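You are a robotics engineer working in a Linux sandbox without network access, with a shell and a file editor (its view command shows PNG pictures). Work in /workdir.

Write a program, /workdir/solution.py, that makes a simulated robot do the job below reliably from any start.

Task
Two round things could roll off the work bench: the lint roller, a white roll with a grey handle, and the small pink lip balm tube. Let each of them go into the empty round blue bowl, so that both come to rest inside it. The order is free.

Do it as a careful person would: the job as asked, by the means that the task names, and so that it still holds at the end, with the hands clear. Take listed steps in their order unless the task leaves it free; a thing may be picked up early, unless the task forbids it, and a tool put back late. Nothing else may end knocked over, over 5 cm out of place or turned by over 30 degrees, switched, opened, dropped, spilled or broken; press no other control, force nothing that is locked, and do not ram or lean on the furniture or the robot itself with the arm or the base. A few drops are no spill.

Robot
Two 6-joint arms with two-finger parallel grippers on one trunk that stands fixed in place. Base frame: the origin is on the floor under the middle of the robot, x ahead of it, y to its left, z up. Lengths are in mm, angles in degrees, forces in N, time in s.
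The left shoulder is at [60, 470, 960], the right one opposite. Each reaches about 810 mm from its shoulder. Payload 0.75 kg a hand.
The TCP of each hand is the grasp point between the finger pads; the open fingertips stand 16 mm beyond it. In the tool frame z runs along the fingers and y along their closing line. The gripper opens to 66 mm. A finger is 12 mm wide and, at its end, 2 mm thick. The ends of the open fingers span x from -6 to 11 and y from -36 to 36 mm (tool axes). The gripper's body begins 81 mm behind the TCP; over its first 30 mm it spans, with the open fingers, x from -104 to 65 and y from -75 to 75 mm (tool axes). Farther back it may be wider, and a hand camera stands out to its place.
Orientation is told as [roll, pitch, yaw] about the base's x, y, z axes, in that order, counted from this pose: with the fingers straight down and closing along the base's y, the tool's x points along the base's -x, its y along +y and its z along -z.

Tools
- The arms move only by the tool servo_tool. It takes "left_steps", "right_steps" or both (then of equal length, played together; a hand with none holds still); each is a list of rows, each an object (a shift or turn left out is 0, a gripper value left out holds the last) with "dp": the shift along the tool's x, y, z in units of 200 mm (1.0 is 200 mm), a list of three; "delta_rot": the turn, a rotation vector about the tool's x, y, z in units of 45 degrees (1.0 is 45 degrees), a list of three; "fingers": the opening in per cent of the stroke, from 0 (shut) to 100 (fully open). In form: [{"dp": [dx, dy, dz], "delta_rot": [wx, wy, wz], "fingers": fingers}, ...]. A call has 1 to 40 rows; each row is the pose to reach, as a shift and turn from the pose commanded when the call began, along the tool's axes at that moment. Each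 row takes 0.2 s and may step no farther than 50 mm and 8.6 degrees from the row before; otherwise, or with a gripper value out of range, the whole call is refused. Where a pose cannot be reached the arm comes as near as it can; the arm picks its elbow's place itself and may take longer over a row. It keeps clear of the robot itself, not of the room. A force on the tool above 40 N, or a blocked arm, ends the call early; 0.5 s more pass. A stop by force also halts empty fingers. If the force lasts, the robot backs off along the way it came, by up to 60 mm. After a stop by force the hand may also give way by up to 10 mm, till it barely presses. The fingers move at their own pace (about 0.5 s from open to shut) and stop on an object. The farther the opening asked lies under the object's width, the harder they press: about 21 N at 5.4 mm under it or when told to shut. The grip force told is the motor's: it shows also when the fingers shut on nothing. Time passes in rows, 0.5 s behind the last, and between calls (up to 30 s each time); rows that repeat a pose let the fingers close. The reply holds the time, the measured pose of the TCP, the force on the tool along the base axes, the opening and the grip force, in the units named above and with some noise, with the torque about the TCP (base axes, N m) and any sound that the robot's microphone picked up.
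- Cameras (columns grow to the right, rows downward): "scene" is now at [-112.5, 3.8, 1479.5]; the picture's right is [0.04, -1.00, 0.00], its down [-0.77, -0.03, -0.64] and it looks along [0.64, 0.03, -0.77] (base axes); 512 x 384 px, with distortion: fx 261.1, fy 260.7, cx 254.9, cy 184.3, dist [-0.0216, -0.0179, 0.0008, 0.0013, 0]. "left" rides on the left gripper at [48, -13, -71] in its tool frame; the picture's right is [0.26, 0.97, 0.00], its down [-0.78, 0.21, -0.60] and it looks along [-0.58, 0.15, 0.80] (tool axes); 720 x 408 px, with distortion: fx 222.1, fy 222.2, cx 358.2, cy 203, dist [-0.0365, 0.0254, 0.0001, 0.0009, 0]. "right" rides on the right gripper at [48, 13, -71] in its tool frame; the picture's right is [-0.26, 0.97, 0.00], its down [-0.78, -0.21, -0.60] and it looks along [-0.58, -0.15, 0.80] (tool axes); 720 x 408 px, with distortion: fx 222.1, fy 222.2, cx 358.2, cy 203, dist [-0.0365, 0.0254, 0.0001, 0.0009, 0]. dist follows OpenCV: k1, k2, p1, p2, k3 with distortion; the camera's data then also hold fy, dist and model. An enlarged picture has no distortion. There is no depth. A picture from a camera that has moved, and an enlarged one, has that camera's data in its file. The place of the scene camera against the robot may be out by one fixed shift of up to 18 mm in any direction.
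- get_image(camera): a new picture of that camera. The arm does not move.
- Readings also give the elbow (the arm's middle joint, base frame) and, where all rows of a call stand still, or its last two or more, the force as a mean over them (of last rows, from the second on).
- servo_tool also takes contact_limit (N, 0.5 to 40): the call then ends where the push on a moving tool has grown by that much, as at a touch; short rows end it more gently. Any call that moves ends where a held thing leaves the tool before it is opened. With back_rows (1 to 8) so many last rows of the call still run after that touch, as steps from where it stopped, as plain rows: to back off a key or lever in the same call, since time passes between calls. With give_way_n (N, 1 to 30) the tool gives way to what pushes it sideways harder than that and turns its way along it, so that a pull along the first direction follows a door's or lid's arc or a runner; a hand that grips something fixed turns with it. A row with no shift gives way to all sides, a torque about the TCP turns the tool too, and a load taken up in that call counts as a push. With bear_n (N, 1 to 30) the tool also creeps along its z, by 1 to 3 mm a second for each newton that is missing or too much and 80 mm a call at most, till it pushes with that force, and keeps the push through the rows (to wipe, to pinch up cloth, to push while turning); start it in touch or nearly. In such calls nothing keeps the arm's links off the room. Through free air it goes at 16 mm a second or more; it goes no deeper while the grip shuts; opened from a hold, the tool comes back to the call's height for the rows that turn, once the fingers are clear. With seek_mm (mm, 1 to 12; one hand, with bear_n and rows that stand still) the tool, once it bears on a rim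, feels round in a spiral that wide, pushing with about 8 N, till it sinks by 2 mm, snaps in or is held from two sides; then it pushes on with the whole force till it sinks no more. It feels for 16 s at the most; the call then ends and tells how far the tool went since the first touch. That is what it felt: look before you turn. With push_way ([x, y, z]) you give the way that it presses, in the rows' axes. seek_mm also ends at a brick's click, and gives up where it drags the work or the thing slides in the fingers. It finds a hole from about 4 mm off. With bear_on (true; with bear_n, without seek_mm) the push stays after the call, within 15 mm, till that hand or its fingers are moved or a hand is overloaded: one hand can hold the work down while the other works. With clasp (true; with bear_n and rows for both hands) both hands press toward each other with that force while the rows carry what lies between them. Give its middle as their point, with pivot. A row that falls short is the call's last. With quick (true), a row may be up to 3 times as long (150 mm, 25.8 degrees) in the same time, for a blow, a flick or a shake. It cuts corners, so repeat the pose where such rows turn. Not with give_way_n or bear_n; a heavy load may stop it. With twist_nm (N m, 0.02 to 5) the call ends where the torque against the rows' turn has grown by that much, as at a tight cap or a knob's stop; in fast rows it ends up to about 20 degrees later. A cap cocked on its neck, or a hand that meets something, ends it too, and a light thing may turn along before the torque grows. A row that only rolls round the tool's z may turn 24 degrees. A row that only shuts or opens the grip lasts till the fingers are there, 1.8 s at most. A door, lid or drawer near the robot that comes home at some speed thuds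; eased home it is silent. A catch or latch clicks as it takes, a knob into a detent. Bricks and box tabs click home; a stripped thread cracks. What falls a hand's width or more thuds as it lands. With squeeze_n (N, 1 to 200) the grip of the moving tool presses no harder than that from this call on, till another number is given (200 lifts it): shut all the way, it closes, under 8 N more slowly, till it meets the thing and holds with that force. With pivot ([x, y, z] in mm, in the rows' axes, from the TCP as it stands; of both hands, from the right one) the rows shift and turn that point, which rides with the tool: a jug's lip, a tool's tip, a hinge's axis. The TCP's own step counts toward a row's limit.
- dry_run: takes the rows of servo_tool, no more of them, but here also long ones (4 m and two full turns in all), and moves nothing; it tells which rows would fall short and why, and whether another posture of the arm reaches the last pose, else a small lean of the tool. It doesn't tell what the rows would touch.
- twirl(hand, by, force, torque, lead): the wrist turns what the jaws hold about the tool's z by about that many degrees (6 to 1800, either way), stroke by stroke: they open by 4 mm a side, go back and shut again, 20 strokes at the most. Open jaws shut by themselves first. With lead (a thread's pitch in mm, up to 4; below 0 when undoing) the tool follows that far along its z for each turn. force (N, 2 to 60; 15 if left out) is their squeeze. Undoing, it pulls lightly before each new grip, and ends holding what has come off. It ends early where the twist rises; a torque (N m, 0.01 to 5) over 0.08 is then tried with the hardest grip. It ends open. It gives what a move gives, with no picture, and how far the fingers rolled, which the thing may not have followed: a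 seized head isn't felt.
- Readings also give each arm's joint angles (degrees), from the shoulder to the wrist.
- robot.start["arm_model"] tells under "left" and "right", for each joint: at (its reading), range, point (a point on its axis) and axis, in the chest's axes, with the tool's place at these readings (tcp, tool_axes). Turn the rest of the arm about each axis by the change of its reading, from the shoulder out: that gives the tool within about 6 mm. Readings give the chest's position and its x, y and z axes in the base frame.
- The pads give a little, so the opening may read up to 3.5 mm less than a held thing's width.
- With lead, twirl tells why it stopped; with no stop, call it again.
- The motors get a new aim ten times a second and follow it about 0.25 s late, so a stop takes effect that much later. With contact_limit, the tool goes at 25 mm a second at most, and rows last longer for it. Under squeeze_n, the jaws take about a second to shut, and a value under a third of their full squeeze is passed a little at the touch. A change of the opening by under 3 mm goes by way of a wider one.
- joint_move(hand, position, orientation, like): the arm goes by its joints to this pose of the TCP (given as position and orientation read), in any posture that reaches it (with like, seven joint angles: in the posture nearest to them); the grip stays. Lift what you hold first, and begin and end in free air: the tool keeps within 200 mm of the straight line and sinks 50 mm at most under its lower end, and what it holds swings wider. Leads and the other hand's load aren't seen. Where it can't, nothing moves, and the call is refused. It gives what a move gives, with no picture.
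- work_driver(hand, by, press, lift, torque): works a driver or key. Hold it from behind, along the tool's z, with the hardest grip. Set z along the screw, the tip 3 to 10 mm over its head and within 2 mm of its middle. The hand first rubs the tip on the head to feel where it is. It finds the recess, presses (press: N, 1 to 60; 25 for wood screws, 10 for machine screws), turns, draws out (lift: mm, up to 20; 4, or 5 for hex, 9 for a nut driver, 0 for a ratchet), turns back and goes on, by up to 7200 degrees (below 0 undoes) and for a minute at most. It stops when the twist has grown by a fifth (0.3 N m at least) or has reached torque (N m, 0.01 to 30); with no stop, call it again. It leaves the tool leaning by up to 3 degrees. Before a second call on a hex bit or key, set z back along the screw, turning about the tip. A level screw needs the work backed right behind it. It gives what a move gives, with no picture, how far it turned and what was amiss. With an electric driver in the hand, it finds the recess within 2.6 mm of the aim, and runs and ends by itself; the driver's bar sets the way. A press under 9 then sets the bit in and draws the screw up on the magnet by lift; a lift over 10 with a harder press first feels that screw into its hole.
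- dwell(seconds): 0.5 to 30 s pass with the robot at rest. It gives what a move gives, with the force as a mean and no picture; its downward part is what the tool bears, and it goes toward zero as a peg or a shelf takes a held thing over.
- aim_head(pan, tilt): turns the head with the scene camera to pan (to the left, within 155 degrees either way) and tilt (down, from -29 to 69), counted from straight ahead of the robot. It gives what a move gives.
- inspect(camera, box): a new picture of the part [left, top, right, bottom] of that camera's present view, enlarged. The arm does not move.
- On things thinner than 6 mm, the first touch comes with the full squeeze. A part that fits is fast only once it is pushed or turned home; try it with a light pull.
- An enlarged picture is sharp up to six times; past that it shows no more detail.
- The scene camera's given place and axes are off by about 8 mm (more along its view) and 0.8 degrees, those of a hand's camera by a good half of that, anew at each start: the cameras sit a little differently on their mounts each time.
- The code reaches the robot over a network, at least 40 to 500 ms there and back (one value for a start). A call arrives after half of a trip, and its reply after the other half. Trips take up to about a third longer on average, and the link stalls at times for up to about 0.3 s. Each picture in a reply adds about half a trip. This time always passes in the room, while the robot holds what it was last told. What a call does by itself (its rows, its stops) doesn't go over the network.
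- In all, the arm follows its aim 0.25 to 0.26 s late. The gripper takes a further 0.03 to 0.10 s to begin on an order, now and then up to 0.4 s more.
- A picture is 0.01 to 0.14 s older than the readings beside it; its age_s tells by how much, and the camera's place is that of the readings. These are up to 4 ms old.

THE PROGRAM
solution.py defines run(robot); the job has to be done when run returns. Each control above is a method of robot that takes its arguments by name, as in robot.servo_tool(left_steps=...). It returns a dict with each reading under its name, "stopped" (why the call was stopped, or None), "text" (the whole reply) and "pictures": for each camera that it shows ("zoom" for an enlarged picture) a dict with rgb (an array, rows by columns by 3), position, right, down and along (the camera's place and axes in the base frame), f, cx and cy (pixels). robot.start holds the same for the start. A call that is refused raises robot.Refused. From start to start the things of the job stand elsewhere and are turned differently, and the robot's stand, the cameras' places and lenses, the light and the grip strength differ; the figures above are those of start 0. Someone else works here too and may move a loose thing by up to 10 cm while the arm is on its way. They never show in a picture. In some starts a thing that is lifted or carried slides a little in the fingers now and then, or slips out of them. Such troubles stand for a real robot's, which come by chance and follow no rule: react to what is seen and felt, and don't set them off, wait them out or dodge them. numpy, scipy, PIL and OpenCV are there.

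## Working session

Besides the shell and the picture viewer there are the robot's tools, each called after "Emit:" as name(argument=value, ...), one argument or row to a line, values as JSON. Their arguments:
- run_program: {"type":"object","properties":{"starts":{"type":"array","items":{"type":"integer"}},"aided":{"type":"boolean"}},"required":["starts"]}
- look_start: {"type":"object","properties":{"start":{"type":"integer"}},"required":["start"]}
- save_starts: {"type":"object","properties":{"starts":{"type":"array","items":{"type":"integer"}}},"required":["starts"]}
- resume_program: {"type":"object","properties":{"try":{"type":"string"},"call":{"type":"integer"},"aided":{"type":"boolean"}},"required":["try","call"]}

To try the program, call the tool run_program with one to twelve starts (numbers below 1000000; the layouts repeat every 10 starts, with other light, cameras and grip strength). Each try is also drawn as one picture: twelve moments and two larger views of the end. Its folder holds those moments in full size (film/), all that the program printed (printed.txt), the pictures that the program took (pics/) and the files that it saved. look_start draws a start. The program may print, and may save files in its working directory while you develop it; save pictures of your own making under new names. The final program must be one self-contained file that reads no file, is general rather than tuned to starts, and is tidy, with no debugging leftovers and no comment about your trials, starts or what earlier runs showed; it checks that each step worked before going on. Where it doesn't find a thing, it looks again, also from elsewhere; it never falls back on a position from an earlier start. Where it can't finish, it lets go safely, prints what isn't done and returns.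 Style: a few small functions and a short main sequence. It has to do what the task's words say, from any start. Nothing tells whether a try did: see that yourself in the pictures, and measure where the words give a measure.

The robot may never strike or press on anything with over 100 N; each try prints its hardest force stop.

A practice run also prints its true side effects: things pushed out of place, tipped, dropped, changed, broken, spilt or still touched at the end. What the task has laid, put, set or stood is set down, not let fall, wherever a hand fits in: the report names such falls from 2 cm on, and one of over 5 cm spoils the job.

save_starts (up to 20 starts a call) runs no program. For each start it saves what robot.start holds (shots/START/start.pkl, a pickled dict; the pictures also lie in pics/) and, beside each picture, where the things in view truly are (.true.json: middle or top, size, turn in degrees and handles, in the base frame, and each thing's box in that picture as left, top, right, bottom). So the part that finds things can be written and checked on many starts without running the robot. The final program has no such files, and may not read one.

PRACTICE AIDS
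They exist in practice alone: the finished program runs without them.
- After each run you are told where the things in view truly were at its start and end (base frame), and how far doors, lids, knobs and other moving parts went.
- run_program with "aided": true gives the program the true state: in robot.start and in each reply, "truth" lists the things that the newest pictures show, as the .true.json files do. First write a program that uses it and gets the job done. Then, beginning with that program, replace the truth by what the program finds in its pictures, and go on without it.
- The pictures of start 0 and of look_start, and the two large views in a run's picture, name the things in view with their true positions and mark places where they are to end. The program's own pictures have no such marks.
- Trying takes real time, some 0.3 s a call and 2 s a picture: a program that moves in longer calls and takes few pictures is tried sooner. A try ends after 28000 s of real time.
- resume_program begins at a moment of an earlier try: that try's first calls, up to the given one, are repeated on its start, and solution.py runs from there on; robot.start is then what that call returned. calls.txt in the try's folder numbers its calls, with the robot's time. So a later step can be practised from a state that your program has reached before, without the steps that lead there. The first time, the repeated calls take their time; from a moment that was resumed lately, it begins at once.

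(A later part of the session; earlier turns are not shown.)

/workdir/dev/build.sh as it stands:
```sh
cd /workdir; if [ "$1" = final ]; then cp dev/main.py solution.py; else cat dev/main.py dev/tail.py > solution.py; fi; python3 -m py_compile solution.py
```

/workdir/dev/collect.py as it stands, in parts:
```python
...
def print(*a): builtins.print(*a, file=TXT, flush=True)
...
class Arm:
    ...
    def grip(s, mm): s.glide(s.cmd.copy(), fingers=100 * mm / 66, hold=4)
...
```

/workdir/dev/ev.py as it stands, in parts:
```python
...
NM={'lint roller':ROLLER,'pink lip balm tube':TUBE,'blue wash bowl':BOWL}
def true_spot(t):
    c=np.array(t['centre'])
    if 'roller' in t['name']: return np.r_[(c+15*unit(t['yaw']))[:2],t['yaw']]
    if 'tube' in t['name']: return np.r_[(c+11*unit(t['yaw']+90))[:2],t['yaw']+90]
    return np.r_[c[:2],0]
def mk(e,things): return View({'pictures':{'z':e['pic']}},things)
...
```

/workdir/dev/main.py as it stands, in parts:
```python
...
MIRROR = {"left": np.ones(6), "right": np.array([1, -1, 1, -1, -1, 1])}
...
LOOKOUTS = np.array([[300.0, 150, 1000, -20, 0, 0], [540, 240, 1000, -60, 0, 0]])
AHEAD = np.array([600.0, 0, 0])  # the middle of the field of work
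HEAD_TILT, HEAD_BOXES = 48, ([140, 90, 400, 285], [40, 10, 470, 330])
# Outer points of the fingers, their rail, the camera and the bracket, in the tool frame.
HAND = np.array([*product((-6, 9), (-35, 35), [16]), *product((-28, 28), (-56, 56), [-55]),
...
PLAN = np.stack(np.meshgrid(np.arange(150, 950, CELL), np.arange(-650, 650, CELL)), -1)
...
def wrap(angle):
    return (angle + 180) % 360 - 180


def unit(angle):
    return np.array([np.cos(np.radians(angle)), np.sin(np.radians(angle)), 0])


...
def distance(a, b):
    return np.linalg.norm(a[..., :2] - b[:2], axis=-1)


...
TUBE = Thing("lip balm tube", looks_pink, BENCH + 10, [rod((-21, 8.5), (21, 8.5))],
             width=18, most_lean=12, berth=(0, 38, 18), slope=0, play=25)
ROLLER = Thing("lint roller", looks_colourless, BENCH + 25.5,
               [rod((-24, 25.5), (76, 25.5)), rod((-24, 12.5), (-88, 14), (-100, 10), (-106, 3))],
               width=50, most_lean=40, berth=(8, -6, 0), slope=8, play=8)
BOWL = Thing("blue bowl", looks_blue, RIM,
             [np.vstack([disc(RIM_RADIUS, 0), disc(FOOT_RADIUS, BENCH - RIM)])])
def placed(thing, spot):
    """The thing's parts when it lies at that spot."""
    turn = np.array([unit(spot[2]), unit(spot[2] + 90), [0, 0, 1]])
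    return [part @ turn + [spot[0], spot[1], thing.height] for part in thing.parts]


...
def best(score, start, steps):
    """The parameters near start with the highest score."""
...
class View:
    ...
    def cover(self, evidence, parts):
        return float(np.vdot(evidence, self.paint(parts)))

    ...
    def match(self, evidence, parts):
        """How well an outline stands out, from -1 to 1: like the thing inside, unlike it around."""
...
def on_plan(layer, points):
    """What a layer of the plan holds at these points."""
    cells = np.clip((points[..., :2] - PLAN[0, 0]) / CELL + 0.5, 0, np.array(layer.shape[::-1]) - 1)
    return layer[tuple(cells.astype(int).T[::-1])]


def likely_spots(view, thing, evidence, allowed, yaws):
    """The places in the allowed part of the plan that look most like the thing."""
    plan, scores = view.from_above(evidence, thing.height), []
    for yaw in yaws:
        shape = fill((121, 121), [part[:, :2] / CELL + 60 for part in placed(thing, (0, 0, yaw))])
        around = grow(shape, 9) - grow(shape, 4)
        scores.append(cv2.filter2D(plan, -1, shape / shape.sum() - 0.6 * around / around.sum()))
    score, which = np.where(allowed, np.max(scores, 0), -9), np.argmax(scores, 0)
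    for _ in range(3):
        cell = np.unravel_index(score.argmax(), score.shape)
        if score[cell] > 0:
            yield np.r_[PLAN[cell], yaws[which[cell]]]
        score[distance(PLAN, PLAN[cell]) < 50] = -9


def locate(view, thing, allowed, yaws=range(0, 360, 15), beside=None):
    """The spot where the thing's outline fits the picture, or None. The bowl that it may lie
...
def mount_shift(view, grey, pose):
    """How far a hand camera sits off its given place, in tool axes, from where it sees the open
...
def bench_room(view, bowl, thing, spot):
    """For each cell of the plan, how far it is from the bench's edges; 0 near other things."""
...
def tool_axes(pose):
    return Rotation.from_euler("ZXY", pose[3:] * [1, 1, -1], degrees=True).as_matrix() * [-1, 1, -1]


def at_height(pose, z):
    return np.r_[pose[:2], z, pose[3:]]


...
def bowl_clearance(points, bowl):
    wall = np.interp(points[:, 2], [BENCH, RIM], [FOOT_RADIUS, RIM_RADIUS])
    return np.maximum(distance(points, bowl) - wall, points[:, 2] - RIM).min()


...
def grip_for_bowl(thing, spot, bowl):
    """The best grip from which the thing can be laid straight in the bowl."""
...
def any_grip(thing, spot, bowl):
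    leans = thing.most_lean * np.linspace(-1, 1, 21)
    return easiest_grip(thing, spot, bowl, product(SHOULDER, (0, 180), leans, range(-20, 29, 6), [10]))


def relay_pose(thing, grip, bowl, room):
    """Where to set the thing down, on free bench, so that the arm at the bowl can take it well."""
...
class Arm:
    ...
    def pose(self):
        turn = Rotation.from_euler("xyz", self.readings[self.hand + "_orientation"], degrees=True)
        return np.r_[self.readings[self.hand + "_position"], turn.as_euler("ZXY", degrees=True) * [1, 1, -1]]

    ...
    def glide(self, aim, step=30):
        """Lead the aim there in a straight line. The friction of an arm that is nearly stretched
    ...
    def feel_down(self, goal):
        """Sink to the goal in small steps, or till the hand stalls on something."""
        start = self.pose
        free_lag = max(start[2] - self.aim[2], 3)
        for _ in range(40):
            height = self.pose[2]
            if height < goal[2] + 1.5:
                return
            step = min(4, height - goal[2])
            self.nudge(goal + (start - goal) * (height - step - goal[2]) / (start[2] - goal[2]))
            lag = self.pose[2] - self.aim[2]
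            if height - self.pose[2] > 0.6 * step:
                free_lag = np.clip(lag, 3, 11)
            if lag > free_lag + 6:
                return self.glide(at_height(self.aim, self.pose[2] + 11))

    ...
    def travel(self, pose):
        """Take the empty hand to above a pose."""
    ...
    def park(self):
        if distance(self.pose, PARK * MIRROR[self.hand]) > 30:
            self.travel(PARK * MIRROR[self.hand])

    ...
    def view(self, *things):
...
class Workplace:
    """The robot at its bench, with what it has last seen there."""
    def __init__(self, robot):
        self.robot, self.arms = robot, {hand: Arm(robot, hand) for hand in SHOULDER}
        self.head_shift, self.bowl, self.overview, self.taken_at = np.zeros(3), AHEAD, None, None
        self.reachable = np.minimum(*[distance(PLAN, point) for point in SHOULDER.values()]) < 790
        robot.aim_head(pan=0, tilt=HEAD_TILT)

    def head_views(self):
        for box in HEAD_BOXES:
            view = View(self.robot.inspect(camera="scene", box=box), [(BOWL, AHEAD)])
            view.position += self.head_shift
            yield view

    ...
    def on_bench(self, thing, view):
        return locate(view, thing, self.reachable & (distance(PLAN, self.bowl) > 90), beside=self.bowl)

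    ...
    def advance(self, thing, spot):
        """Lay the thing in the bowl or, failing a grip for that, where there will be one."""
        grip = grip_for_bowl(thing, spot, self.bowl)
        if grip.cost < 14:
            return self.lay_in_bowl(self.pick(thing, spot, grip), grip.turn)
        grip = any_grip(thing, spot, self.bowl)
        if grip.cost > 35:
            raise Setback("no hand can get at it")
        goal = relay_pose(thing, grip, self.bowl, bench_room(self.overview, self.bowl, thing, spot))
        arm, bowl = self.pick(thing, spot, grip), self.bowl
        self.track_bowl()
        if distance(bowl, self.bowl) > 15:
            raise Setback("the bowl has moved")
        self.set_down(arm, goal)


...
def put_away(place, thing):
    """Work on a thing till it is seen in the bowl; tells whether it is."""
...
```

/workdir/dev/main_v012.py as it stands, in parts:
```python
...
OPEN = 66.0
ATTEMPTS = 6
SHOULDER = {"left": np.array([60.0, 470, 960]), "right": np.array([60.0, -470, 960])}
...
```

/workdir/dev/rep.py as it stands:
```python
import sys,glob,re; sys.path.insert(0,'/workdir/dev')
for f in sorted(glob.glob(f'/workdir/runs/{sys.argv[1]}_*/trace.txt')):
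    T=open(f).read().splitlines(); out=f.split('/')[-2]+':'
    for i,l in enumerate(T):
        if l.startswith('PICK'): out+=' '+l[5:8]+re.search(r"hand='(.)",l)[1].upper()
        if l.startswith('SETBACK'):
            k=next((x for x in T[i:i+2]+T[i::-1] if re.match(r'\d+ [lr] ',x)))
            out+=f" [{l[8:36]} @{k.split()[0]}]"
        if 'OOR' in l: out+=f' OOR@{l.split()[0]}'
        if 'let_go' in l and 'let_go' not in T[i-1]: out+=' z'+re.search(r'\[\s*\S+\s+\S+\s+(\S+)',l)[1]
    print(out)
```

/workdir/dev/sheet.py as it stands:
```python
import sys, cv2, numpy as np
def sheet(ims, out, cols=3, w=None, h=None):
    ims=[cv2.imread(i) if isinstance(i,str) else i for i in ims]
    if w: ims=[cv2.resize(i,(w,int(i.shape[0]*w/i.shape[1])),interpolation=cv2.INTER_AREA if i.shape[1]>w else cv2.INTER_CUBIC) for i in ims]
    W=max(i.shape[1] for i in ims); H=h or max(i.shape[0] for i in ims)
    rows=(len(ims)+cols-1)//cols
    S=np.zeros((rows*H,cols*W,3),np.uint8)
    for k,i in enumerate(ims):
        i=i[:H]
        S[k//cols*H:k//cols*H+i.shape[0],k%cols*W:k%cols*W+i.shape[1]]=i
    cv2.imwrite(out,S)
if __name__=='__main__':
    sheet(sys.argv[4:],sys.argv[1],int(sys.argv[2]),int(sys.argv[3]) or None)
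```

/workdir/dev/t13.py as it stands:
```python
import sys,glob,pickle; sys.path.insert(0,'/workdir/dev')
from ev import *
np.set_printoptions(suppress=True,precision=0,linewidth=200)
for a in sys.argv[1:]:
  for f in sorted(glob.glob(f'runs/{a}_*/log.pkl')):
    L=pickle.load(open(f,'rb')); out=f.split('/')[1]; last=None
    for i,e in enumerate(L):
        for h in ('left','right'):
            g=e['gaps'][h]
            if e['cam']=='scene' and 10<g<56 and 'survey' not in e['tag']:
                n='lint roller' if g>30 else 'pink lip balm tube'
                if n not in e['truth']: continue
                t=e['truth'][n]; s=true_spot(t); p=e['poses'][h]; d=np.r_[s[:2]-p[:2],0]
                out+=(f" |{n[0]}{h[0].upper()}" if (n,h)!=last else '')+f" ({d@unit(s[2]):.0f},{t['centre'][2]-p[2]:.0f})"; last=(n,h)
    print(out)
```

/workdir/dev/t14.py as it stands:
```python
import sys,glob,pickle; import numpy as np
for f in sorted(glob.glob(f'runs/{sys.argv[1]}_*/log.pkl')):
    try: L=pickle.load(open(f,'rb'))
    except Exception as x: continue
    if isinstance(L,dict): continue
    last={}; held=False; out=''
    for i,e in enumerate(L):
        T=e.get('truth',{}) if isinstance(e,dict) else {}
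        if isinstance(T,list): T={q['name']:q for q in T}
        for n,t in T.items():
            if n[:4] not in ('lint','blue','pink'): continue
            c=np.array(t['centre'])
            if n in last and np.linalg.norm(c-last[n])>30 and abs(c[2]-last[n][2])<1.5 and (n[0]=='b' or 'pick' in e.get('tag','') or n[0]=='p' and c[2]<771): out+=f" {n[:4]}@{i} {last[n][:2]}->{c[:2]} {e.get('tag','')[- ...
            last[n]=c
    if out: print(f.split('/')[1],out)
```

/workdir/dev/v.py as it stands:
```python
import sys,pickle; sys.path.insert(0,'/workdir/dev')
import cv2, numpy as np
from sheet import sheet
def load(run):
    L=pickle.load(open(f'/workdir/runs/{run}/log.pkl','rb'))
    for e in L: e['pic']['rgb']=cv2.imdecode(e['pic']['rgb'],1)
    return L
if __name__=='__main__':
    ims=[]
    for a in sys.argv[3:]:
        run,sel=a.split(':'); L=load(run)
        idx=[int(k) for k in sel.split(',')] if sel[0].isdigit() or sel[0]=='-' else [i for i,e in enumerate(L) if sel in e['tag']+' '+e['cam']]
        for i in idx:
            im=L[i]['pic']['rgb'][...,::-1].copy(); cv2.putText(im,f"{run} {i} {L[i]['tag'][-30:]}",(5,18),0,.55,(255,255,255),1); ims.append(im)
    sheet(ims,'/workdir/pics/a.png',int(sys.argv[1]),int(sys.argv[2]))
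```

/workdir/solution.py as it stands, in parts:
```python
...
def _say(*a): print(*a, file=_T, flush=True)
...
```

Emit:
run_program(
  starts=[16,20,29,31,32,33,34,35,36,37,39,48],
  aided=true,
)

```text
start 16: the program ran to its end; ended at 285 s after 170 calls; force stops 0; side effects: none; picture: runs/013_start16/film.png
truly, at the start (base frame, mm): lint roller middle [521.0, -90.0, 786.0], turned 122.0 degrees; blue wash bowl middle [636.0, 113.0, 806.0], turned -135.0 degrees; pink lip balm tube middle [415.0, 51.0, 770.0], turned -135.0 degrees
truly, at the end (base frame, mm): lint roller middle [631.0, 103.0, 801.0], turned 151.0 degrees; blue wash bowl middle [628.0, 112.0, 806.0], turned -135.0 degrees; pink lip balm tube middle [643.0, 153.0, 774.0], turned -118.0 degrees
truly, parts that move: lavender mist bottle button slides from 0 (shut) to 4 (open) mm: -0 at the start, -0 to -0 on the way, -0 at the end; small clear mist bottle button on the bench slides from 0 (shut) to 4 (open) mm: -0 at the start, -0 to -0 on the way, -0 at the end; left bench drawer slides from 0 (shut) to 310 (open) mm: 0 at the start, 0 to 0 on the way, 0 at the end; amber spray bottle trigger on the bench turns from 0 (shut) to 20 (open) degrees: -0 at the start, -0 to -0 on the way, -0 at the end
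The lip balm tube lies in the bowl.
The lint roller lies in the bowl.

start 20: the program ran to its end; ended at 253 s after 158 calls; force stops 0; side effects: none; picture: runs/013_start20/film.png
truly, at the start (base frame, mm): lint roller middle [528.0, -178.0, 786.0], turned -20.0 degrees; blue wash bowl middle [566.0, 113.0, 806.0], turned -135.0 degrees; pink lip balm tube middle [344.0, 52.0, 770.0], turned -135.0 degrees
truly, at the end (base frame, mm): lint roller middle [544.0, 117.0, 800.0], turned -36.0 degrees; blue wash bowl middle [553.0, 117.0, 806.0], turned -134.0 degrees; pink lip balm tube middle [580.0, 157.0, 774.0], turned -126.0 degrees
truly, parts that move: lavender mist bottle button slides from 0 (shut) to 4 (open) mm: -0 at the start, -0 to -0 on the way, -0 at the end; small clear mist bottle button on the bench slides from 0 (shut) to 4 (open) mm: -0 at the start, -0 to -0 on the way, -0 at the end; amber spray bottle trigger on the bench turns from 0 (shut) to 20 (open) degrees: -0 at the start, -0 to -0 on the way, -0 at the end; left bench drawer slides from 0 (shut) to 310 (open) mm: 0 at the start, 0 to 0 on the way, 0 at the end
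The lip balm tube lies in the bowl.
The lint roller lies in the bowl.

start 29: the program ran to its end; ended at 326 s after 226 calls; force stops 0; side effects: none; picture: runs/013_start29/film.png
truly, at the start (base frame, mm): lint roller middle [591.0, -137.0, 786.0], turned 129.0 degrees; blue wash bowl middle [636.0, 113.0, 806.0], turned -135.0 degrees; pink lip balm tube middle [415.0, 51.0, 770.0], turned -135.0 degrees
truly, at the end (base frame, mm): lint roller middle [613.0, 121.0, 800.0], turned -31.0 degrees; blue wash bowl middle [619.0, 118.0, 806.0], turned -133.0 degrees; pink lip balm tube middle [643.0, 159.0, 774.0], turned -119.0 degrees
truly, parts that move: lavender mist bottle button slides from 0 (shut) to 4 (open) mm: -0 at the start, -0 to -0 on the way, -0 at the end; small clear mist bottle button on the bench slides from 0 (shut) to 4 (open) mm: -0 at the start, -0 to -0 on the way, -0 at the end; left bench drawer slides from 0 (shut) to 310 (open) mm: 0 at the start, 0 to 0 on the way, 0 at the end; amber spray bottle trigger on the bench turns from 0 (shut) to 20 (open) degrees: -0 at the start, -0 to -0 on the way, -0 at the end
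lint roller: it is no longer where it was
The lip balm tube lies in the bowl.
The lint roller lies in the bowl.

start 31: the program ran to its end; ended at 215 s after 160 calls; force stops 0; side effects: none; picture: runs/013_start31/film.png
truly, at the start (base frame, mm): lint roller middle [542.0, -255.0, 786.0], turned -44.0 degrees; blue wash bowl middle [528.0, 49.0, 806.0], turned 147.0 degrees; pink lip balm tube middle [344.0, -19.0, 770.0], turned -135.0 degrees
truly, at the end (base frame, mm): lint roller middle [497.0, 61.0, 814.0], turned -41.0 degrees; blue wash bowl middle [518.0, 57.0, 806.0], turned 146.0 degrees; pink lip balm tube middle [530.0, 96.0, 774.0], turned 51.0 degrees
truly, parts that move: lavender mist bottle button slides from 0 (shut) to 4 (open) mm: -0 at the start, -0 to -0 on the way, -0 at the end; left bench drawer slides from 0 (shut) to 310 (open) mm: 0 at the start, 0 to 0 on the way, 0 at the end; small clear mist bottle button on the bench slides from 0 (shut) to 4 (open) mm: -0 at the start, -0 to -0 on the way, -0 at the end; amber spray bottle trigger on the bench turns from 0 (shut) to 20 (open) degrees: -0 at the start, -0 to -0 on the way, -0 at the end
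The lip balm tube lies in the bowl.
The lint roller lies in the bowl.

start 32: the program ran to its end; ended at 296 s after 217 calls; force stops 0; side effects: none; picture: runs/013_start32/film.png
truly, at the start (base frame, mm): lint roller middle [629.0, -192.0, 786.0], turned -48.0 degrees; blue wash bowl middle [601.0, 78.0, 806.0], turned -135.0 degrees; pink lip balm tube middle [380.0, 16.0, 770.0], turned -135.0 degrees
truly, at the end (base frame, mm): lint roller middle [574.0, 91.0, 800.0], turned -35.0 degrees; blue wash bowl middle [581.0, 89.0, 806.0], turned -137.0 degrees; pink lip balm tube middle [605.0, 126.0, 774.0], turned -129.0 degrees
truly, parts that move: lavender mist bottle button slides from 0 (shut) to 4 (open) mm: -0 at the start, -0 to -0 on the way, -0 at the end; small clear mist bottle button on the bench slides from 0 (shut) to 4 (open) mm: -0 at the start, -0 to -0 on the way, -0 at the end; left bench drawer slides from 0 (shut) to 310 (open) mm: 0 at the start, 0 to 0 on the way, 0 at the end; amber spray bottle trigger on the bench turns from 0 (shut) to 20 (open) degrees: -0 at the start, -0 to -0 on the way, -0 at the end; white mist bottle button on the bench slides from 0 (shut) to 4 (open) mm: -0 at the start, -0 to -0 on the way, -0 at the end
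lint roller: it is no longer where it was
lint roller: it slipped out of the fingers
The lip balm tube lies in the bowl.
The lint roller lies in the bowl.

start 33: the program ran to its end; ended at 230 s after 154 calls; force stops 0; side effects: none; picture: runs/013_start33/film.png
truly, at the start (base frame, mm): lint roller middle [457.0, -120.0, 786.0], turned -47.0 degrees; blue wash bowl middle [619.0, 113.0, 806.0], turned -135.0 degrees; pink lip balm tube middle [380.0, 16.0, 770.0], turned -135.0 degrees
truly, at the end (base frame, mm): lint roller middle [593.0, 123.0, 800.0], turned -33.0 degrees; blue wash bowl middle [601.0, 123.0, 806.0], turned -132.0 degrees; pink lip balm tube middle [616.0, 161.0, 774.0], turned -121.0 degrees
truly, parts that move: lavender mist bottle button slides from 0 (shut) to 4 (open) mm: -0 at the start, -0 to -0 on the way, -0 at the end; small clear mist bottle button on the bench slides from 0 (shut) to 4 (open) mm: -0 at the start, -0 to -0 on the way, -0 at the end; left bench drawer slides from 0 (shut) to 310 (open) mm: 0 at the start, 0 to 0 on the way, 0 at the end; amber spray bottle trigger on the bench turns from 0 (shut) to 20 (open) degrees: -0 at the start, -0 to -0 on the way, -0 at the end
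The lip balm tube lies in the bowl.
The lint roller lies in the bowl.

start 34: the program ran to its end; ended at 466 s after 291 calls; force stops 0; side effects: none; picture: runs/013_start34/film.png
truly, at the start (base frame, mm): lint roller middle [447.0, -175.0, 786.0], turned 131.0 degrees; blue wash bowl middle [581.0, 105.0, 806.0], turned -124.0 degrees; pink lip balm tube middle [344.0, -19.0, 770.0], turned -135.0 degrees
truly, at the end (base frame, mm): lint roller middle [565.0, 108.0, 801.0], turned -37.0 degrees; blue wash bowl middle [571.0, 107.0, 806.0], turned -123.0 degrees; pink lip balm tube middle [594.0, 145.0, 774.0], turned -127.0 degrees
truly, parts that move: lavender mist bottle button slides from 0 (shut) to 4 (open) mm: -0 at the start, -0 to -0 on the way, -0 at the end; small clear mist bottle button on the bench slides from 0 (shut) to 4 (open) mm: -0 at the start, -0 to -0 on the way, -0 at the end; left bench drawer slides from 0 (shut) to 310 (open) mm: 0 at the start, 0 to 0 on the way, 0 at the end; amber spray bottle trigger on the bench turns from 0 (shut) to 20 (open) degrees: -0 at the start, -0 to -0 on the way, -0 at the end; soap pump slides from 0 (shut) to 13 (open) mm: -0 at the start, -0 to -0 on the way, -0 at the end
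lint roller: it is no longer where it was
lint roller: it slipped out of the fingers
lint roller: it slipped out of the fingers
The lip balm tube lies in the bowl.
The lint roller lies in the bowl.

start 35: the program ran to its end; ended at 268 s after 162 calls; force stops 0; side effects: none; picture: runs/013_start35/film.png
truly, at the start (base frame, mm): lint roller middle [489.0, -112.0, 786.0], turned -63.0 degrees; blue wash bowl middle [591.0, 102.0, 806.0], turned 118.0 degrees; pink lip balm tube middle [380.0, 16.0, 770.0], turned -135.0 degrees
truly, at the end (base frame, mm): lint roller middle [565.0, 112.0, 800.0], turned -36.0 degrees; blue wash bowl middle [572.0, 110.0, 806.0], turned 120.0 degrees; pink lip balm tube middle [588.0, 157.0, 774.0], turned -124.0 degrees
truly, parts that move: lavender mist bottle button slides from 0 (shut) to 4 (open) mm: -0 at the start, -0 to -0 on the way, -0 at the end; left bench drawer slides from 0 (shut) to 310 (open) mm: 0 at the start, 0 to 0 on the way, 0 at the end; small clear mist bottle button on the bench slides from 0 (shut) to 4 (open) mm: -0 at the start, -0 to -0 on the way, -0 at the end; amber spray bottle trigger on the bench turns from 0 (shut) to 20 (open) degrees: -0 at the start, -0 to -0 on the way, -0 at the end
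The lip balm tube lies in the bowl.
The lint roller lies in the bowl.

start 36: the program ran to its end; ended at 292 s after 180 calls; force stops 0; side effects: none; picture: runs/013_start36/film.png
truly, at the start (base frame, mm): lint roller middle [521.0, -90.0, 786.0], turned 122.0 degrees; blue wash bowl middle [636.0, 113.0, 806.0], turned -135.0 degrees; pink lip balm tube middle [415.0, 51.0, 770.0], turned -135.0 degrees
truly, at the end (base frame, mm): lint roller middle [596.0, 115.0, 802.0], turned -26.0 degrees; blue wash bowl middle [605.0, 117.0, 806.0], turned -134.0 degrees; pink lip balm tube middle [623.0, 158.0, 774.0], turned -118.0 degrees
truly, parts that move: lavender mist bottle button slides from 0 (shut) to 4 (open) mm: -0 at the start, -0 to -0 on the way, -0 at the end; small clear mist bottle button on the bench slides from 0 (shut) to 4 (open) mm: -0 at the start, -0 to -0 on the way, -0 at the end; left bench drawer slides from 0 (shut) to 310 (open) mm: 0 at the start, 0 to 0 on the way, 0 at the end; amber spray bottle trigger on the bench turns from 0 (shut) to 20 (open) degrees: -0 at the start, -0 to -0 on the way, -0 at the end
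lint roller: it is no longer where it was
The lip balm tube lies in the bowl.
The lint roller lies in the bowl.

start 37: the program ran to its end; ended at 237 s after 170 calls; force stops 0; side effects: none; picture: runs/013_start37/film.png
truly, at the start (base frame, mm): lint roller middle [503.0, -93.0, 786.0], turned -35.0 degrees; blue wash bowl middle [641.0, 142.0, 806.0], turned -147.0 degrees; pink lip balm tube middle [415.0, 52.0, 770.0], turned -135.0 degrees
truly, at the end (base frame, mm): lint roller middle [625.0, 145.0, 801.0], turned -29.0 degrees; blue wash bowl middle [631.0, 144.0, 806.0], turned -147.0 degrees; pink lip balm tube middle [655.0, 183.0, 774.0], turned -121.0 degrees
truly, parts that move: lavender mist bottle button slides from 0 (shut) to 4 (open) mm: -0 at the start, -0 to -0 on the way, -0 at the end; small clear mist bottle button on the bench slides from 0 (shut) to 4 (open) mm: -0 at the start, -0 to -0 on the way, -0 at the end; left bench drawer slides from 0 (shut) to 310 (open) mm: 0 at the start, 0 to 0 on the way, 0 at the end; amber spray bottle trigger on the bench turns from 0 (shut) to 20 (open) degrees: -0 at the start, -0 to -0 on the way, -0 at the end
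The lip balm tube lies in the bowl.
The lint roller lies in the bowl.

start 39: the program ran to its end; ended at 417 s after 292 calls; force stops 0; side effects: none; picture: runs/013_start39/film.png
truly, at the start (base frame, mm): lint roller middle [591.0, -137.0, 786.0], turned 129.0 degrees; blue wash bowl middle [636.0, 113.0, 806.0], turned -135.0 degrees; pink lip balm tube middle [415.0, 52.0, 770.0], turned -135.0 degrees
truly, at the end (base frame, mm): lint roller middle [614.0, 118.0, 803.0], turned -29.0 degrees; blue wash bowl middle [619.0, 117.0, 806.0], turned -134.0 degrees; pink lip balm tube middle [642.0, 160.0, 774.0], turned -118.0 degrees
truly, parts that move: lavender mist bottle button slides from 0 (shut) to 4 (open) mm: -0 at the start, -0 to -0 on the way, -0 at the end; small clear mist bottle button on the bench slides from 0 (shut) to 4 (open) mm: -0 at the start, -0 to -0 on the way, -0 at the end; left bench drawer slides from 0 (shut) to 310 (open) mm: 0 at the start, 0 to 0 on the way, 0 at the end; amber spray bottle trigger on the bench turns from 0 (shut) to 20 (open) degrees: -0 at the start, -0 to -0 on the way, -0 at the end
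lint roller: it is no longer where it was
lint roller: it slipped out of the fingers
lint roller: it slipped out of the fingers
The lip balm tube lies in the bowl.
The lint roller lies in the bowl.

start 48: the program ran to its end; ended at 188 s after 116 calls; force stops 0; side effects: none; picture: runs/013_start48/film.png
truly, at the start (base frame, mm): lint roller middle [446.0, 54.0, 786.0], turned -45.0 degrees; blue wash bowl middle [615.0, 206.0, 806.0], turned -53.0 degrees; pink lip balm tube middle [344.0, 51.0, 770.0], turned -135.0 degrees
truly, at the end (base frame, mm): lint roller middle [601.0, 209.0, 800.0], turned -25.0 degrees; blue wash bowl middle [606.0, 205.0, 806.0], turned -52.0 degrees; pink lip balm tube middle [621.0, 261.0, 774.0], turned -114.0 degrees
truly, parts that move: lavender mist bottle button slides from 0 (shut) to 4 (open) mm: -0 at the start, -0 to -0 on the way, -0 at the end; small clear mist bottle button on the bench slides from 0 (shut) to 4 (open) mm: -0 at the start, -0 to -0 on the way, -0 at the end; left bench drawer slides from 0 (shut) to 310 (open) mm: 0 at the start, 0 to 0 on the way, 0 at the end; amber spray bottle trigger on the bench turns from 0 (shut) to 20 (open) degrees: -0 at the start, -0 to -0 on the way, -0 at the end; soap pump slides from 0 (shut) to 13 (open) mm: -0 at the start, -0 to -0 on the way, -0 at the end
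The lip balm tube lies in the bowl.
The lint roller lies in the bowl.
```

```bash
cd /workdir && python3 dev/rep.py 013; python3 dev/t13.py 013; for s in 32 34 39; do echo == $s; awk '/SETBACK it slipped/{getline; print; f=1} f&&/PIC/{print; f=0} {prev2=prev; prev=$0}' runs/013_start$s/trace.txt | cut -c1-150; done; python3 dev/t14.py 013 | cut -c1-200; python3 dev/v.py 3 600 013_start31:-1,-2 013_start33:-2
```

```text
013_start16: lipL z787.7 linR z785.1 linL z808.2
013_start20: lipL z784.8 linR z789. linL z804.9
013_start29: lipL z786.2 linR z790.7 linL [it is no longer where it was @117] linR z789.1 linL z806.1
013_start31: lipL z786.9 linR z789.1 linL z806.8
013_start32: lipL z785.5 linR [it is no longer where it was @74] linR z786.2 linL [it slipped out of the finger @162] linL z803.2
013_start33: lipL z787.9 linR z789.5 linL z805.9
013_start34: lipL z783.4 linR z788.4 linL [it is no longer where it was @122] linR z787.1 linL [it slipped out of the finger @202] linL [it slipped out of the finger @232] linL z807.9
013_start35: lipL z787.7 linR z787. linL z806.9
013_start36: lipL z788. linR [it is no longer where it was @72] linR z786.4 linL z799.5
013_start37: lipL z784.8 linR z786. linL z801.2
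013_start39: lipL z785.7 linR [it is no longer where it was @75] linR z792.4 linL [it slipped out of the finger @153] linR z792.1 linL [it slipped out of the finger @234] linL z803.1
013_start48: lipL z787.2 linL z800.6
013_start16 |pL (2,-9) (8,-12) (9,-12) |lR (7,2) |lL (3,-2) (-2,-3) (-2,-4)
013_start20 |pL (13,-9) (14,-7) (14,-7) |lR (-1,-3) |lL (3,-3) (3,-4) (3,-3)
013_start29 |pL (10,-7) (10,-11) (10,-11) |lR (1,-1) (5,-0) |lL (-7,-3) (-7,-2) (-8,-2)
013_start31 |pL (3,-11) (1,-11) (0,-11) |lR (-1,-4) |lL (-11,-3) (-12,2) (-12,4)
013_start32 |pL (15,-7) (15,-8) (15,-8) |lR (4,-3) |lL (-6,-0) (-11,-2) (-8,-2) (-7,-2)
013_start33 |pL (13,-8) (13,-15) (14,-15) |lR (17,-3) |lL (-9,-2) (-8,-4) (-8,-4)
013_start34 |pL (15,-12) (18,-7) (17,-9) |lR (-3,-2) (-0,-1) |lL (-2,-1) (-1,-26) (7,-2) (9,-3) (8,-2)
013_start35 |pL (4,-8) (4,-10) (3,-10) |lR (-3,-2) |lL (-9,-2) (-10,2) (-9,1)
013_start36 |pL (0,-9) (9,-13) (7,-13) |lR (4,-3) |lL (-15,-2) (-15,-2) (-15,-0)
013_start37 |pL (19,-6) (15,-9) (16,-9) |lR (4,-1) |lL (-1,-1) (-2,-0) (-1,-1)
013_start39 |pL (14,-7) (13,-9) (13,-9) |lR (1,-6) |lL (-8,-24) |lR (-2,-5) |lL (-13,-27) (-10,-1) (-11,-2) (-10,-1)
013_start48 |pL (7,-8) (6,-11) (5,-11) |lL (-1,-2) (-1,-1) (-2,-1)
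== 32
162 l 220.8 lay_in_bowl/carry [453.4 -38.8 918.6 -33.2  10.7  31.1] lag [  1.3  -1.4 -19.9   0.    0.7  -1.2] F [-1.4, 1.3, 0.2] gap 0.0 stopped in ro
166 PIC 37 scene survey/track_bowl/head_views {'lint': (413, -12, 786, -30.0, 18), 'blue': (596, 79, 806, -134.0, 0), 'pink': (619, 116, 774, -126.0, 
== 34
202 l 328.8 lay_in_bowl/carry [421.9 -56.9 919.5 -35.4   0.4  26.3] lag [  1.1  -0.2 -19.    0.1   0.5  -1.8] F [-1.5, 2.4, -0.9] gap 0.0 stopped in r
206 PIC 46 scene survey/track_bowl/head_views {'lint': (390, -31, 786, -38.0, 18), 'blue': (577, 102, 806, -123.0, 0), 'pink': (600, 140, 774, -127.0,
232 l 373.1 lay_in_bowl/carry [405.8 -27.8 829.3 -35.    0.4  27.4] lag [  -2.2    1.3 -109.2    0.1    0.1   -0.3] F [4.4, -6.9, 0.4] gap 0.0 stopped
237 PIC 55 scene survey/track_bowl/head_views {'lint': (386, -21, 786, -37.0, 18), 'blue': (577, 102, 806, -123.0, 0), 'pink': (600, 140, 774, -127.0,
== 39
153 l 219.3 lay_in_bowl/carry [492.9 -30.  823.6 -74.7  29.5  22.7] lag [  -0.1    2.1 -114.9   -0.2   -0.3   -0.9] F [2.1, -2.8, 0.2] gap 0.0 stopped
159 PIC 37 scene survey/track_bowl/head_views {'lint': (544, -36, 786, 107.0, 90), 'blue': (632, 109, 806, -135.0, 0), 'pink': (655, 152, 774, -119.0,
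234 l 338.4 lay_in_bowl/carry [500.4 -26.3 829.2 -31.7   0.2  31.7] lag [   4.    -8.5 -109.3   -0.1   -0.2   -0.8] F [5.2, -6.1, 0.2] gap 0.0 stopped
239 PIC 55 scene survey/track_bowl/head_views {'lint': (473, -13, 786, -29.0, 126), 'blue': (633, 110, 806, -135.0, 0), 'pink': (657, 153, 774, -119.0
013_start29  lint@27 [500. -50.]->[ 545. -116.] _pk2/pick/view
013_start32  lint@18 [ 629. -192.]->[ 602. -138.] _pk2/pick/view
013_start34  lint@27 [402. -67.]->[ 475. -125.] _pk2/pick/view
013_start36  lint@18 [521. -90.]->[ 600. -135.] _pk2/pick/view
013_start39  lint@18 [ 591. -137.]->[ 600. -195.] _pk2/pick/view
```

View /workdir/pics/a.png

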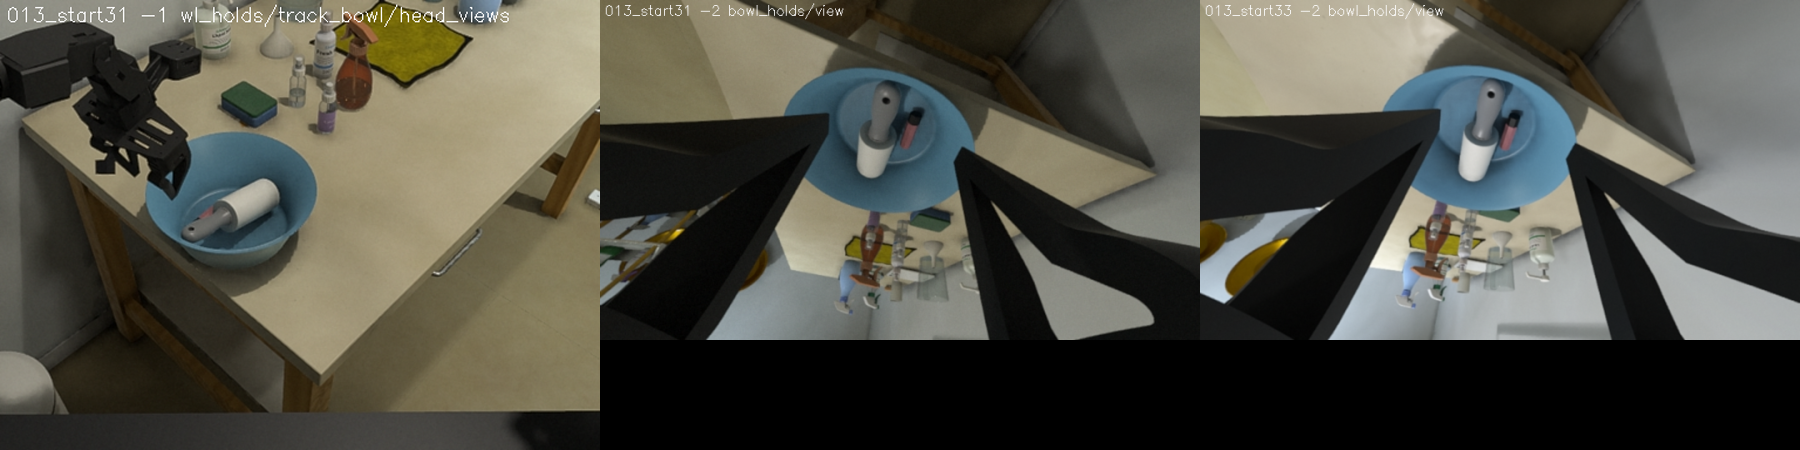

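```bash
cd /workdir && cat > dev/t15.py <<'E'
import sys,glob; sys.path.insert(0,'/workdir/dev')
from ev import *
def seat(view, thing, pose, yaw):
    evidence = thing.colour(view)
    parts = [p + [0, 0, pose[2] - thing.height] for p in placed(thing, (*pose[:2], yaw))]
    x = best(lambda x: view.cover(evidence, [p + x[0]*unit(yaw) + x[1]*tool_axes(pose*[1,1,1,1,1,0])[:,2] for p in parts]) - 3*x[0]**2, [0,0], [6,8])
    return x, view.match(evidence, [p + x[0]*unit(yaw) + x[1]*tool_axes(pose*[1,1,1,1,1,0])[:,2] for p in parts])
def depth(view, thing, pose, yaw):
    evidence = thing.colour(view); down=tool_axes(pose*[1,1,1,1,1,0])[:,2]
    parts = [p + [0, 0, pose[2] - thing.height] for p in placed(thing, (*pose[:2], yaw))]
    return max(range(-16,41,2), key=lambda d: view.cover(evidence,[p+d*down for p in parts]))
for run in sorted(glob.glob('runs/013_*')):
    run=run.split('/')[1]; L=load(run); mount={}; out=run[4:]
    for i,e in enumerate(L):
        if e['cam']=='scene': continue
        h=e['cam']; T=e['truth']
        if 'pick/view' in e['tag']:
            bowl=true_spot(T['blue wash bowl']) if 'blue wash bowl' in T else AHEAD
            v=mk(e,[(BOWL,bowl)]); mount[h]=mount_shift(v,v.grey,e['poses'][h])
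        if 'held' in e['tag'] and 'held' not in L[i-1]['tag']:
            n='lint roller' if e['gaps'][h]>30 else 'pink lip balm tube'; thing=NM[n]; r=[]
            for f in (e,L[i+1]):
                p=f['poses'][h]; s=true_spot(f['truth'][n]); yaw=p[3]+(180 if abs(wrap(s[2]-p[3]))>90 else 0)
                v=mk(f,[(BOWL,bowl),(thing,s)]); v.position+=tool_axes(p)@mount[h]
                r.append((p[2]-f['truth'][n]['centre'][2],depth(v,thing,p,yaw),(v.light[thing.colour(v)>.3]>0).sum()))
            out+=f" |{n[0]}{h[0]} true {r[1][0]-r[0][0]:.0f} seen {r[0][1]}>{r[1][1]}"
    print(out)
E
python3 dev/t15.py; grep -n "PIC.*held" runs/013_start39/trace.txt | cut -d' ' -f3 | tr '\n' ' '
```

```text
start16 |pl true 0 seen 8>8 |lr true 0 seen 2>2 |ll true -0 seen 4>2
start20 |pl true 0 seen 6>6 |lr true 0 seen 4>4 |ll true 0 seen 2>2
start29 |pl true -0 seen 8>8 |lr true 0 seen 2>2 |lr true -0 seen 2>2 |ll true 0 seen 4>4
start31 |pl true -0 seen 10>10 |lr true 0 seen 4>4 |ll true 0 seen -14>0
start32 |pl true 0 seen 6>6 |lr true 0 seen 0>2 |ll true 0 seen 2>2 |ll true 0 seen 4>4
start33 |pl true 0 seen 6>6 |lr true 0 seen 4>4 |ll true -1 seen 6>6
start34 |pl true 3 seen 6>10 |lr true 0 seen 4>4 |lr true -1 seen 0>0 |ll true 0 seen 4>2 |ll true -0 seen 4>4 |ll true 0 seen 4>4
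start35 |pl true -0 seen 8>6 |lr true 0 seen 0>0 |ll true -0 seen 2>2
start36 |pl true -0 seen 10>8 |lr true 0 seen 4>6 |ll true -1 seen 4>4
start37 |pl true 0 seen 6>8 |lr true 0 seen 2>2 |ll true -0 seen 4>2
start39 |pl true 0 seen 8>8 |lr true 5 seen 2>14 |ll true 19 seen -16>-16 |lr true 0 seen 6>6 |ll true 25 seen 8>30 |ll true -0 seen 8>6
start48 |pl true 0 seen 6>6 |ll true -0 seen 6>6
6 7 25 26 34 35 43 44 52 53 61 62 
```

```bash
cd /workdir && cp dev/main_v012.py dev/main.py && sed -i 's/ATTEMPTS = 6/ATTEMPTS = 10/; s/berth=(8, -6, 0)/berth=(13, -6, 0)/' dev/main.py && cat > dev/t16.py <<'E'
import sys,glob; sys.path.insert(0,'/workdir/dev')
from ev import *
from multiprocessing import Pool
np.set_printoptions(suppress=True,precision=0,linewidth=200)
def job(k):
    rng=np.random.default_rng(k); run=f'012_start{20+k}'; L=load(run); e=L[0]; T=e['truth']
    bowl=true_spot(T['blue wash bowl']); r0=true_spot(T['lint roller']); t0=true_spot(T['pink lip balm tube'])
    e=[e for e in L if e['tag'].startswith('survey')][2]
    v=mk(e,[(BOWL,AHEAD)]); b=locate(v,BOWL,distance(PLAN,bowl)<300,[0]); v.position+=(bowl-b)*[1,1,0]
    room=bench_room(v,bowl,ROLLER,r0); out=[]; n=0
    g=any_grip(ROLLER,r0,bowl); rel=relay_pose(ROLLER,g,bowl,room); r1=np.r_[rel[:2],rel[3]+g.turn]
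    edge=bench_room(v,bowl+[0,0,0],ROLLER,r0)
    for base in (r0,r1):
        for _ in range(40):
            s=base+rng.uniform(45,100)*unit(rng.uniform(0,360))
            pts=np.vstack(placed(ROLLER,s))
            if bowl_clearance(pts,bowl)<3: continue
            c=s-15*unit(s[2])
            if on_plan(room,c)<5 and distance(c,bowl)>160 and c[0]<650: continue
            n+=1
            g=grip_for_bowl(ROLLER,s,bowl)
            if g.cost<14: continue
            g=any_grip(ROLLER,s,bowl)
            if g.cost>16: out.append(f"   {s} dbowl {distance(s,bowl):.0f} clear {bowl_clearance(pts,bowl):.0f} cost {g.cost:.0f} {g.hand} {g.pose[3:]}")
    return f"{run} bowl {bowl} relay {r1} room {on_plan(room,r1):.0f} n {n} hard {len(out)}\n"+"\n".join(sorted(out,key=lambda l:-float(l.split('cost ')[1].split()[0]))[:4])
if __name__=='__main__':
    for r in Pool(2).map(job,range(10)): print(r)
E
OMP_NUM_THREADS=1 timeout 570 python3 dev/t16.py
```

```text
012_start20 bowl [566. 113.   0.] relay [449. -35. -32.] room 98 n 65 hard 3
   [457.  36. -32.] dbowl 134 clear 6 cost 21 left [-32.  12.  28.]
   [527. -21. -32.] dbowl 140 clear 15 cost 19 right [-32.  24.  -2.]
   [533. -27. -32.] dbowl 144 clear 17 cost 16 right [148. -28.  10.]
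012_start21 bowl [528.  49.   0.] relay [404. -81. -38.] room 86 n 63 hard 4
   [442. -39. -38.] dbowl 123 clear 8 cost 35 right [-38.  24.  10.]
   [457. -54. -38.] dbowl 126 clear 6 cost 31 right [-38.  24.  10.]
   [419. -32. -38.] dbowl 136 clear 17 cost 21 left [-38.  16.  28.]
   [471. -78. -38.] dbowl 140 clear 15 cost 19 right [142. -16.  28.]
012_start22 bowl [601.  78.   0.] relay [464. -50. -32.] room 94 n 72 hard 5
   [ 714. -154.  -48.] dbowl 258 clear 64 cost 32 right [-48.  40.  16.]
   [524. -31. -32.] dbowl 134 clear 17 cost 23 right [-32.  24.  10.]
   [ 698. -152.  -48.] dbowl 250 clear 59 cost 19 right [-48.  40.  16.]
   [538. -47. -32.] dbowl 140 clear 19 cost 19 right [-32.  24.  -2.]
012_start23 bowl [619. 113.   0.] relay [464. -35. -31.] room 103 n 64 hard 3
   [536.   9. -31.] dbowl 133 clear 19 cost 27 right [-31.  32.  10.]
   [525.  12. -31.] dbowl 138 clear 24 cost 21 right [-31.  28.  10.]
   [544.  -8. -31.] dbowl 143 clear 24 cost 18 right [-31.  32.   4.]
012_start24 bowl [581. 105.   0.] relay [435. -80. 324.] room 102 n 66 hard 0

012_start25 bowl [591. 102.   0.] relay [464. -35. -31.] room 105 n 72 hard 6
   [524.  -5. -31.] dbowl 126 clear 8 cost 30 right [-31.  24.  10.]
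   [529. -11. -31.] dbowl 129 clear 9 cost 28 right [-31.  24.  10.]
   [533. -13. -31.] dbowl 129 clear 8 cost 28 right [-31.  24.  10.]
   [547. -32. -31.] dbowl 141 clear 17 cost 19 right [-31.  28.   4.]
012_start26 bowl [636. 113.   0.] relay [509. -35. 112.] room 79 n 60 hard 3
   [537.  50. 112.] dbowl 117 clear 5 cost 41 left [-68.  24.  10.]
   [533.  44. 112.] dbowl 124 clear 12 cost 35 left [-68.  24.  10.]
   [501.  64. 112.] dbowl 144 clear 25 cost 17 left [-68.  36.  10.]
012_start27 bowl [641. 141.   0.] relay [479.  -5. -29.] room 102 n 70 hard 0

012_start28 bowl [615. 206.   0.] relay [465.  40. -47.] room 114 n 77 hard 6
   [530. 111. -45.] dbowl 128 clear 8 cost 29 left [-45.  24.  10.]
   [512. 120. -45.] dbowl 134 clear 18 cost 24 left [-45.  24.  10.]
   [544.  73. -45.] dbowl 151 clear 25 cost 23 left [-45.  40.  16.]
   [544.  75. -47.] dbowl 149 clear 22 cost 23 left [-47.  40.  16.]
012_start29 bowl [636. 113.   0.] relay [509. -35. 112.] room 94 n 73 hard 5
   [663. -74. 129.] dbowl 189 clear 15 cost 29 right [-51.  40.  10.]
   [659. -84. 129.] dbowl 198 clear 25 cost 21 right [-51.  40.  10.]
   [657. -87. 129.] dbowl 201 clear 29 cost 18 right [-51.  40.  10.]
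   [545.   5. 112.] dbowl 142 clear 4 cost 18 right [112. -28.  16.]
```

```bash
cd /workdir && python3 - <<'E'
s=open('dev/main.py').read()
def rep(a,b):
    global s
    assert s.count(a)==1,(s.count(a),a)
    s=s.replace(a,b)
rep("ATTEMPTS = 10","ATTEMPTS = 12")
rep("return self.glide(at_height(self.aim, self.pose[2] + 11))","return self.glide(at_height(self.pose, self.pose[2] + 11))")
rep('''        """Sink to the goal in small steps, or till the hand stalls on something."""''',
    '''        """Sink to the goal in small steps. If the hand stalls on something, take its weight off."""''')
rep('''HEAD_TILT, HEAD_BOXES = 48, ([140, 90, 400, 285], [40, 10, 470, 330])
''','''HEAD_TILT = 48
HEAD_LOOKS = [(0, [140, 90, 400, 285])] + [(pan, [40, 10, 470, 330]) for pan in (0, 30, -30)]
''')
rep('''        self.head_shift, self.bowl, self.overview, self.taken_at = np.zeros(3), AHEAD, None, None
''','''        self.pan, self.head_shift = None, np.zeros(3)
        self.bowl, self.overview, self.taken_at = None, None, None
''')
rep('''        robot.aim_head(pan=0, tilt=HEAD_TILT)
''','')
rep('''        for box in HEAD_BOXES:
''','''        for pan, box in HEAD_LOOKS:
            if pan != self.pan:
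                self.robot.aim_head(pan=pan, tilt=HEAD_TILT)
                self.pan = pan
''')
rep("if grip.cost > 35:","if grip.cost > 45:")
rep('''    for _ in range(3):
        with suppress''','''    if done[TUBE.name] and place.on_bench(TUBE, place.overview) is not None:
        done[TUBE.name] = put_away(place, TUBE)
    for _ in range(3):
        with suppress''')
open('dev/main.py','w').write(s)
E
awk 'length>105{print FILENAME": "FNR": "length}' dev/main.py | wc -l
cat > dev/look.py <<'E'

def _only_lookouts(self):
    for arm in self.arms.values(): arm.park()
    for v in self.head_views():
        _say("HEAD", self.pan, locate(v, BOWL, self.reachable, [0]), self.on_bench(TUBE, v), self.on_bench(ROLLER, v))
    for arm in self.arms.values():
        for lookout in LOOKOUTS * MIRROR[arm.hand]:
            arm.travel(lookout)
            v = arm.view((BOWL, self.bowl))
            _say("LOOKOUT", arm.hand, self.on_bench(TUBE, v), self.on_bench(ROLLER, v))
        arm.park()
    raise SystemError("done")
Workplace.searching_views = _only_lookouts
E
sh dev/build.sh && cat dev/look.py >> solution.py
```

```text
9
```

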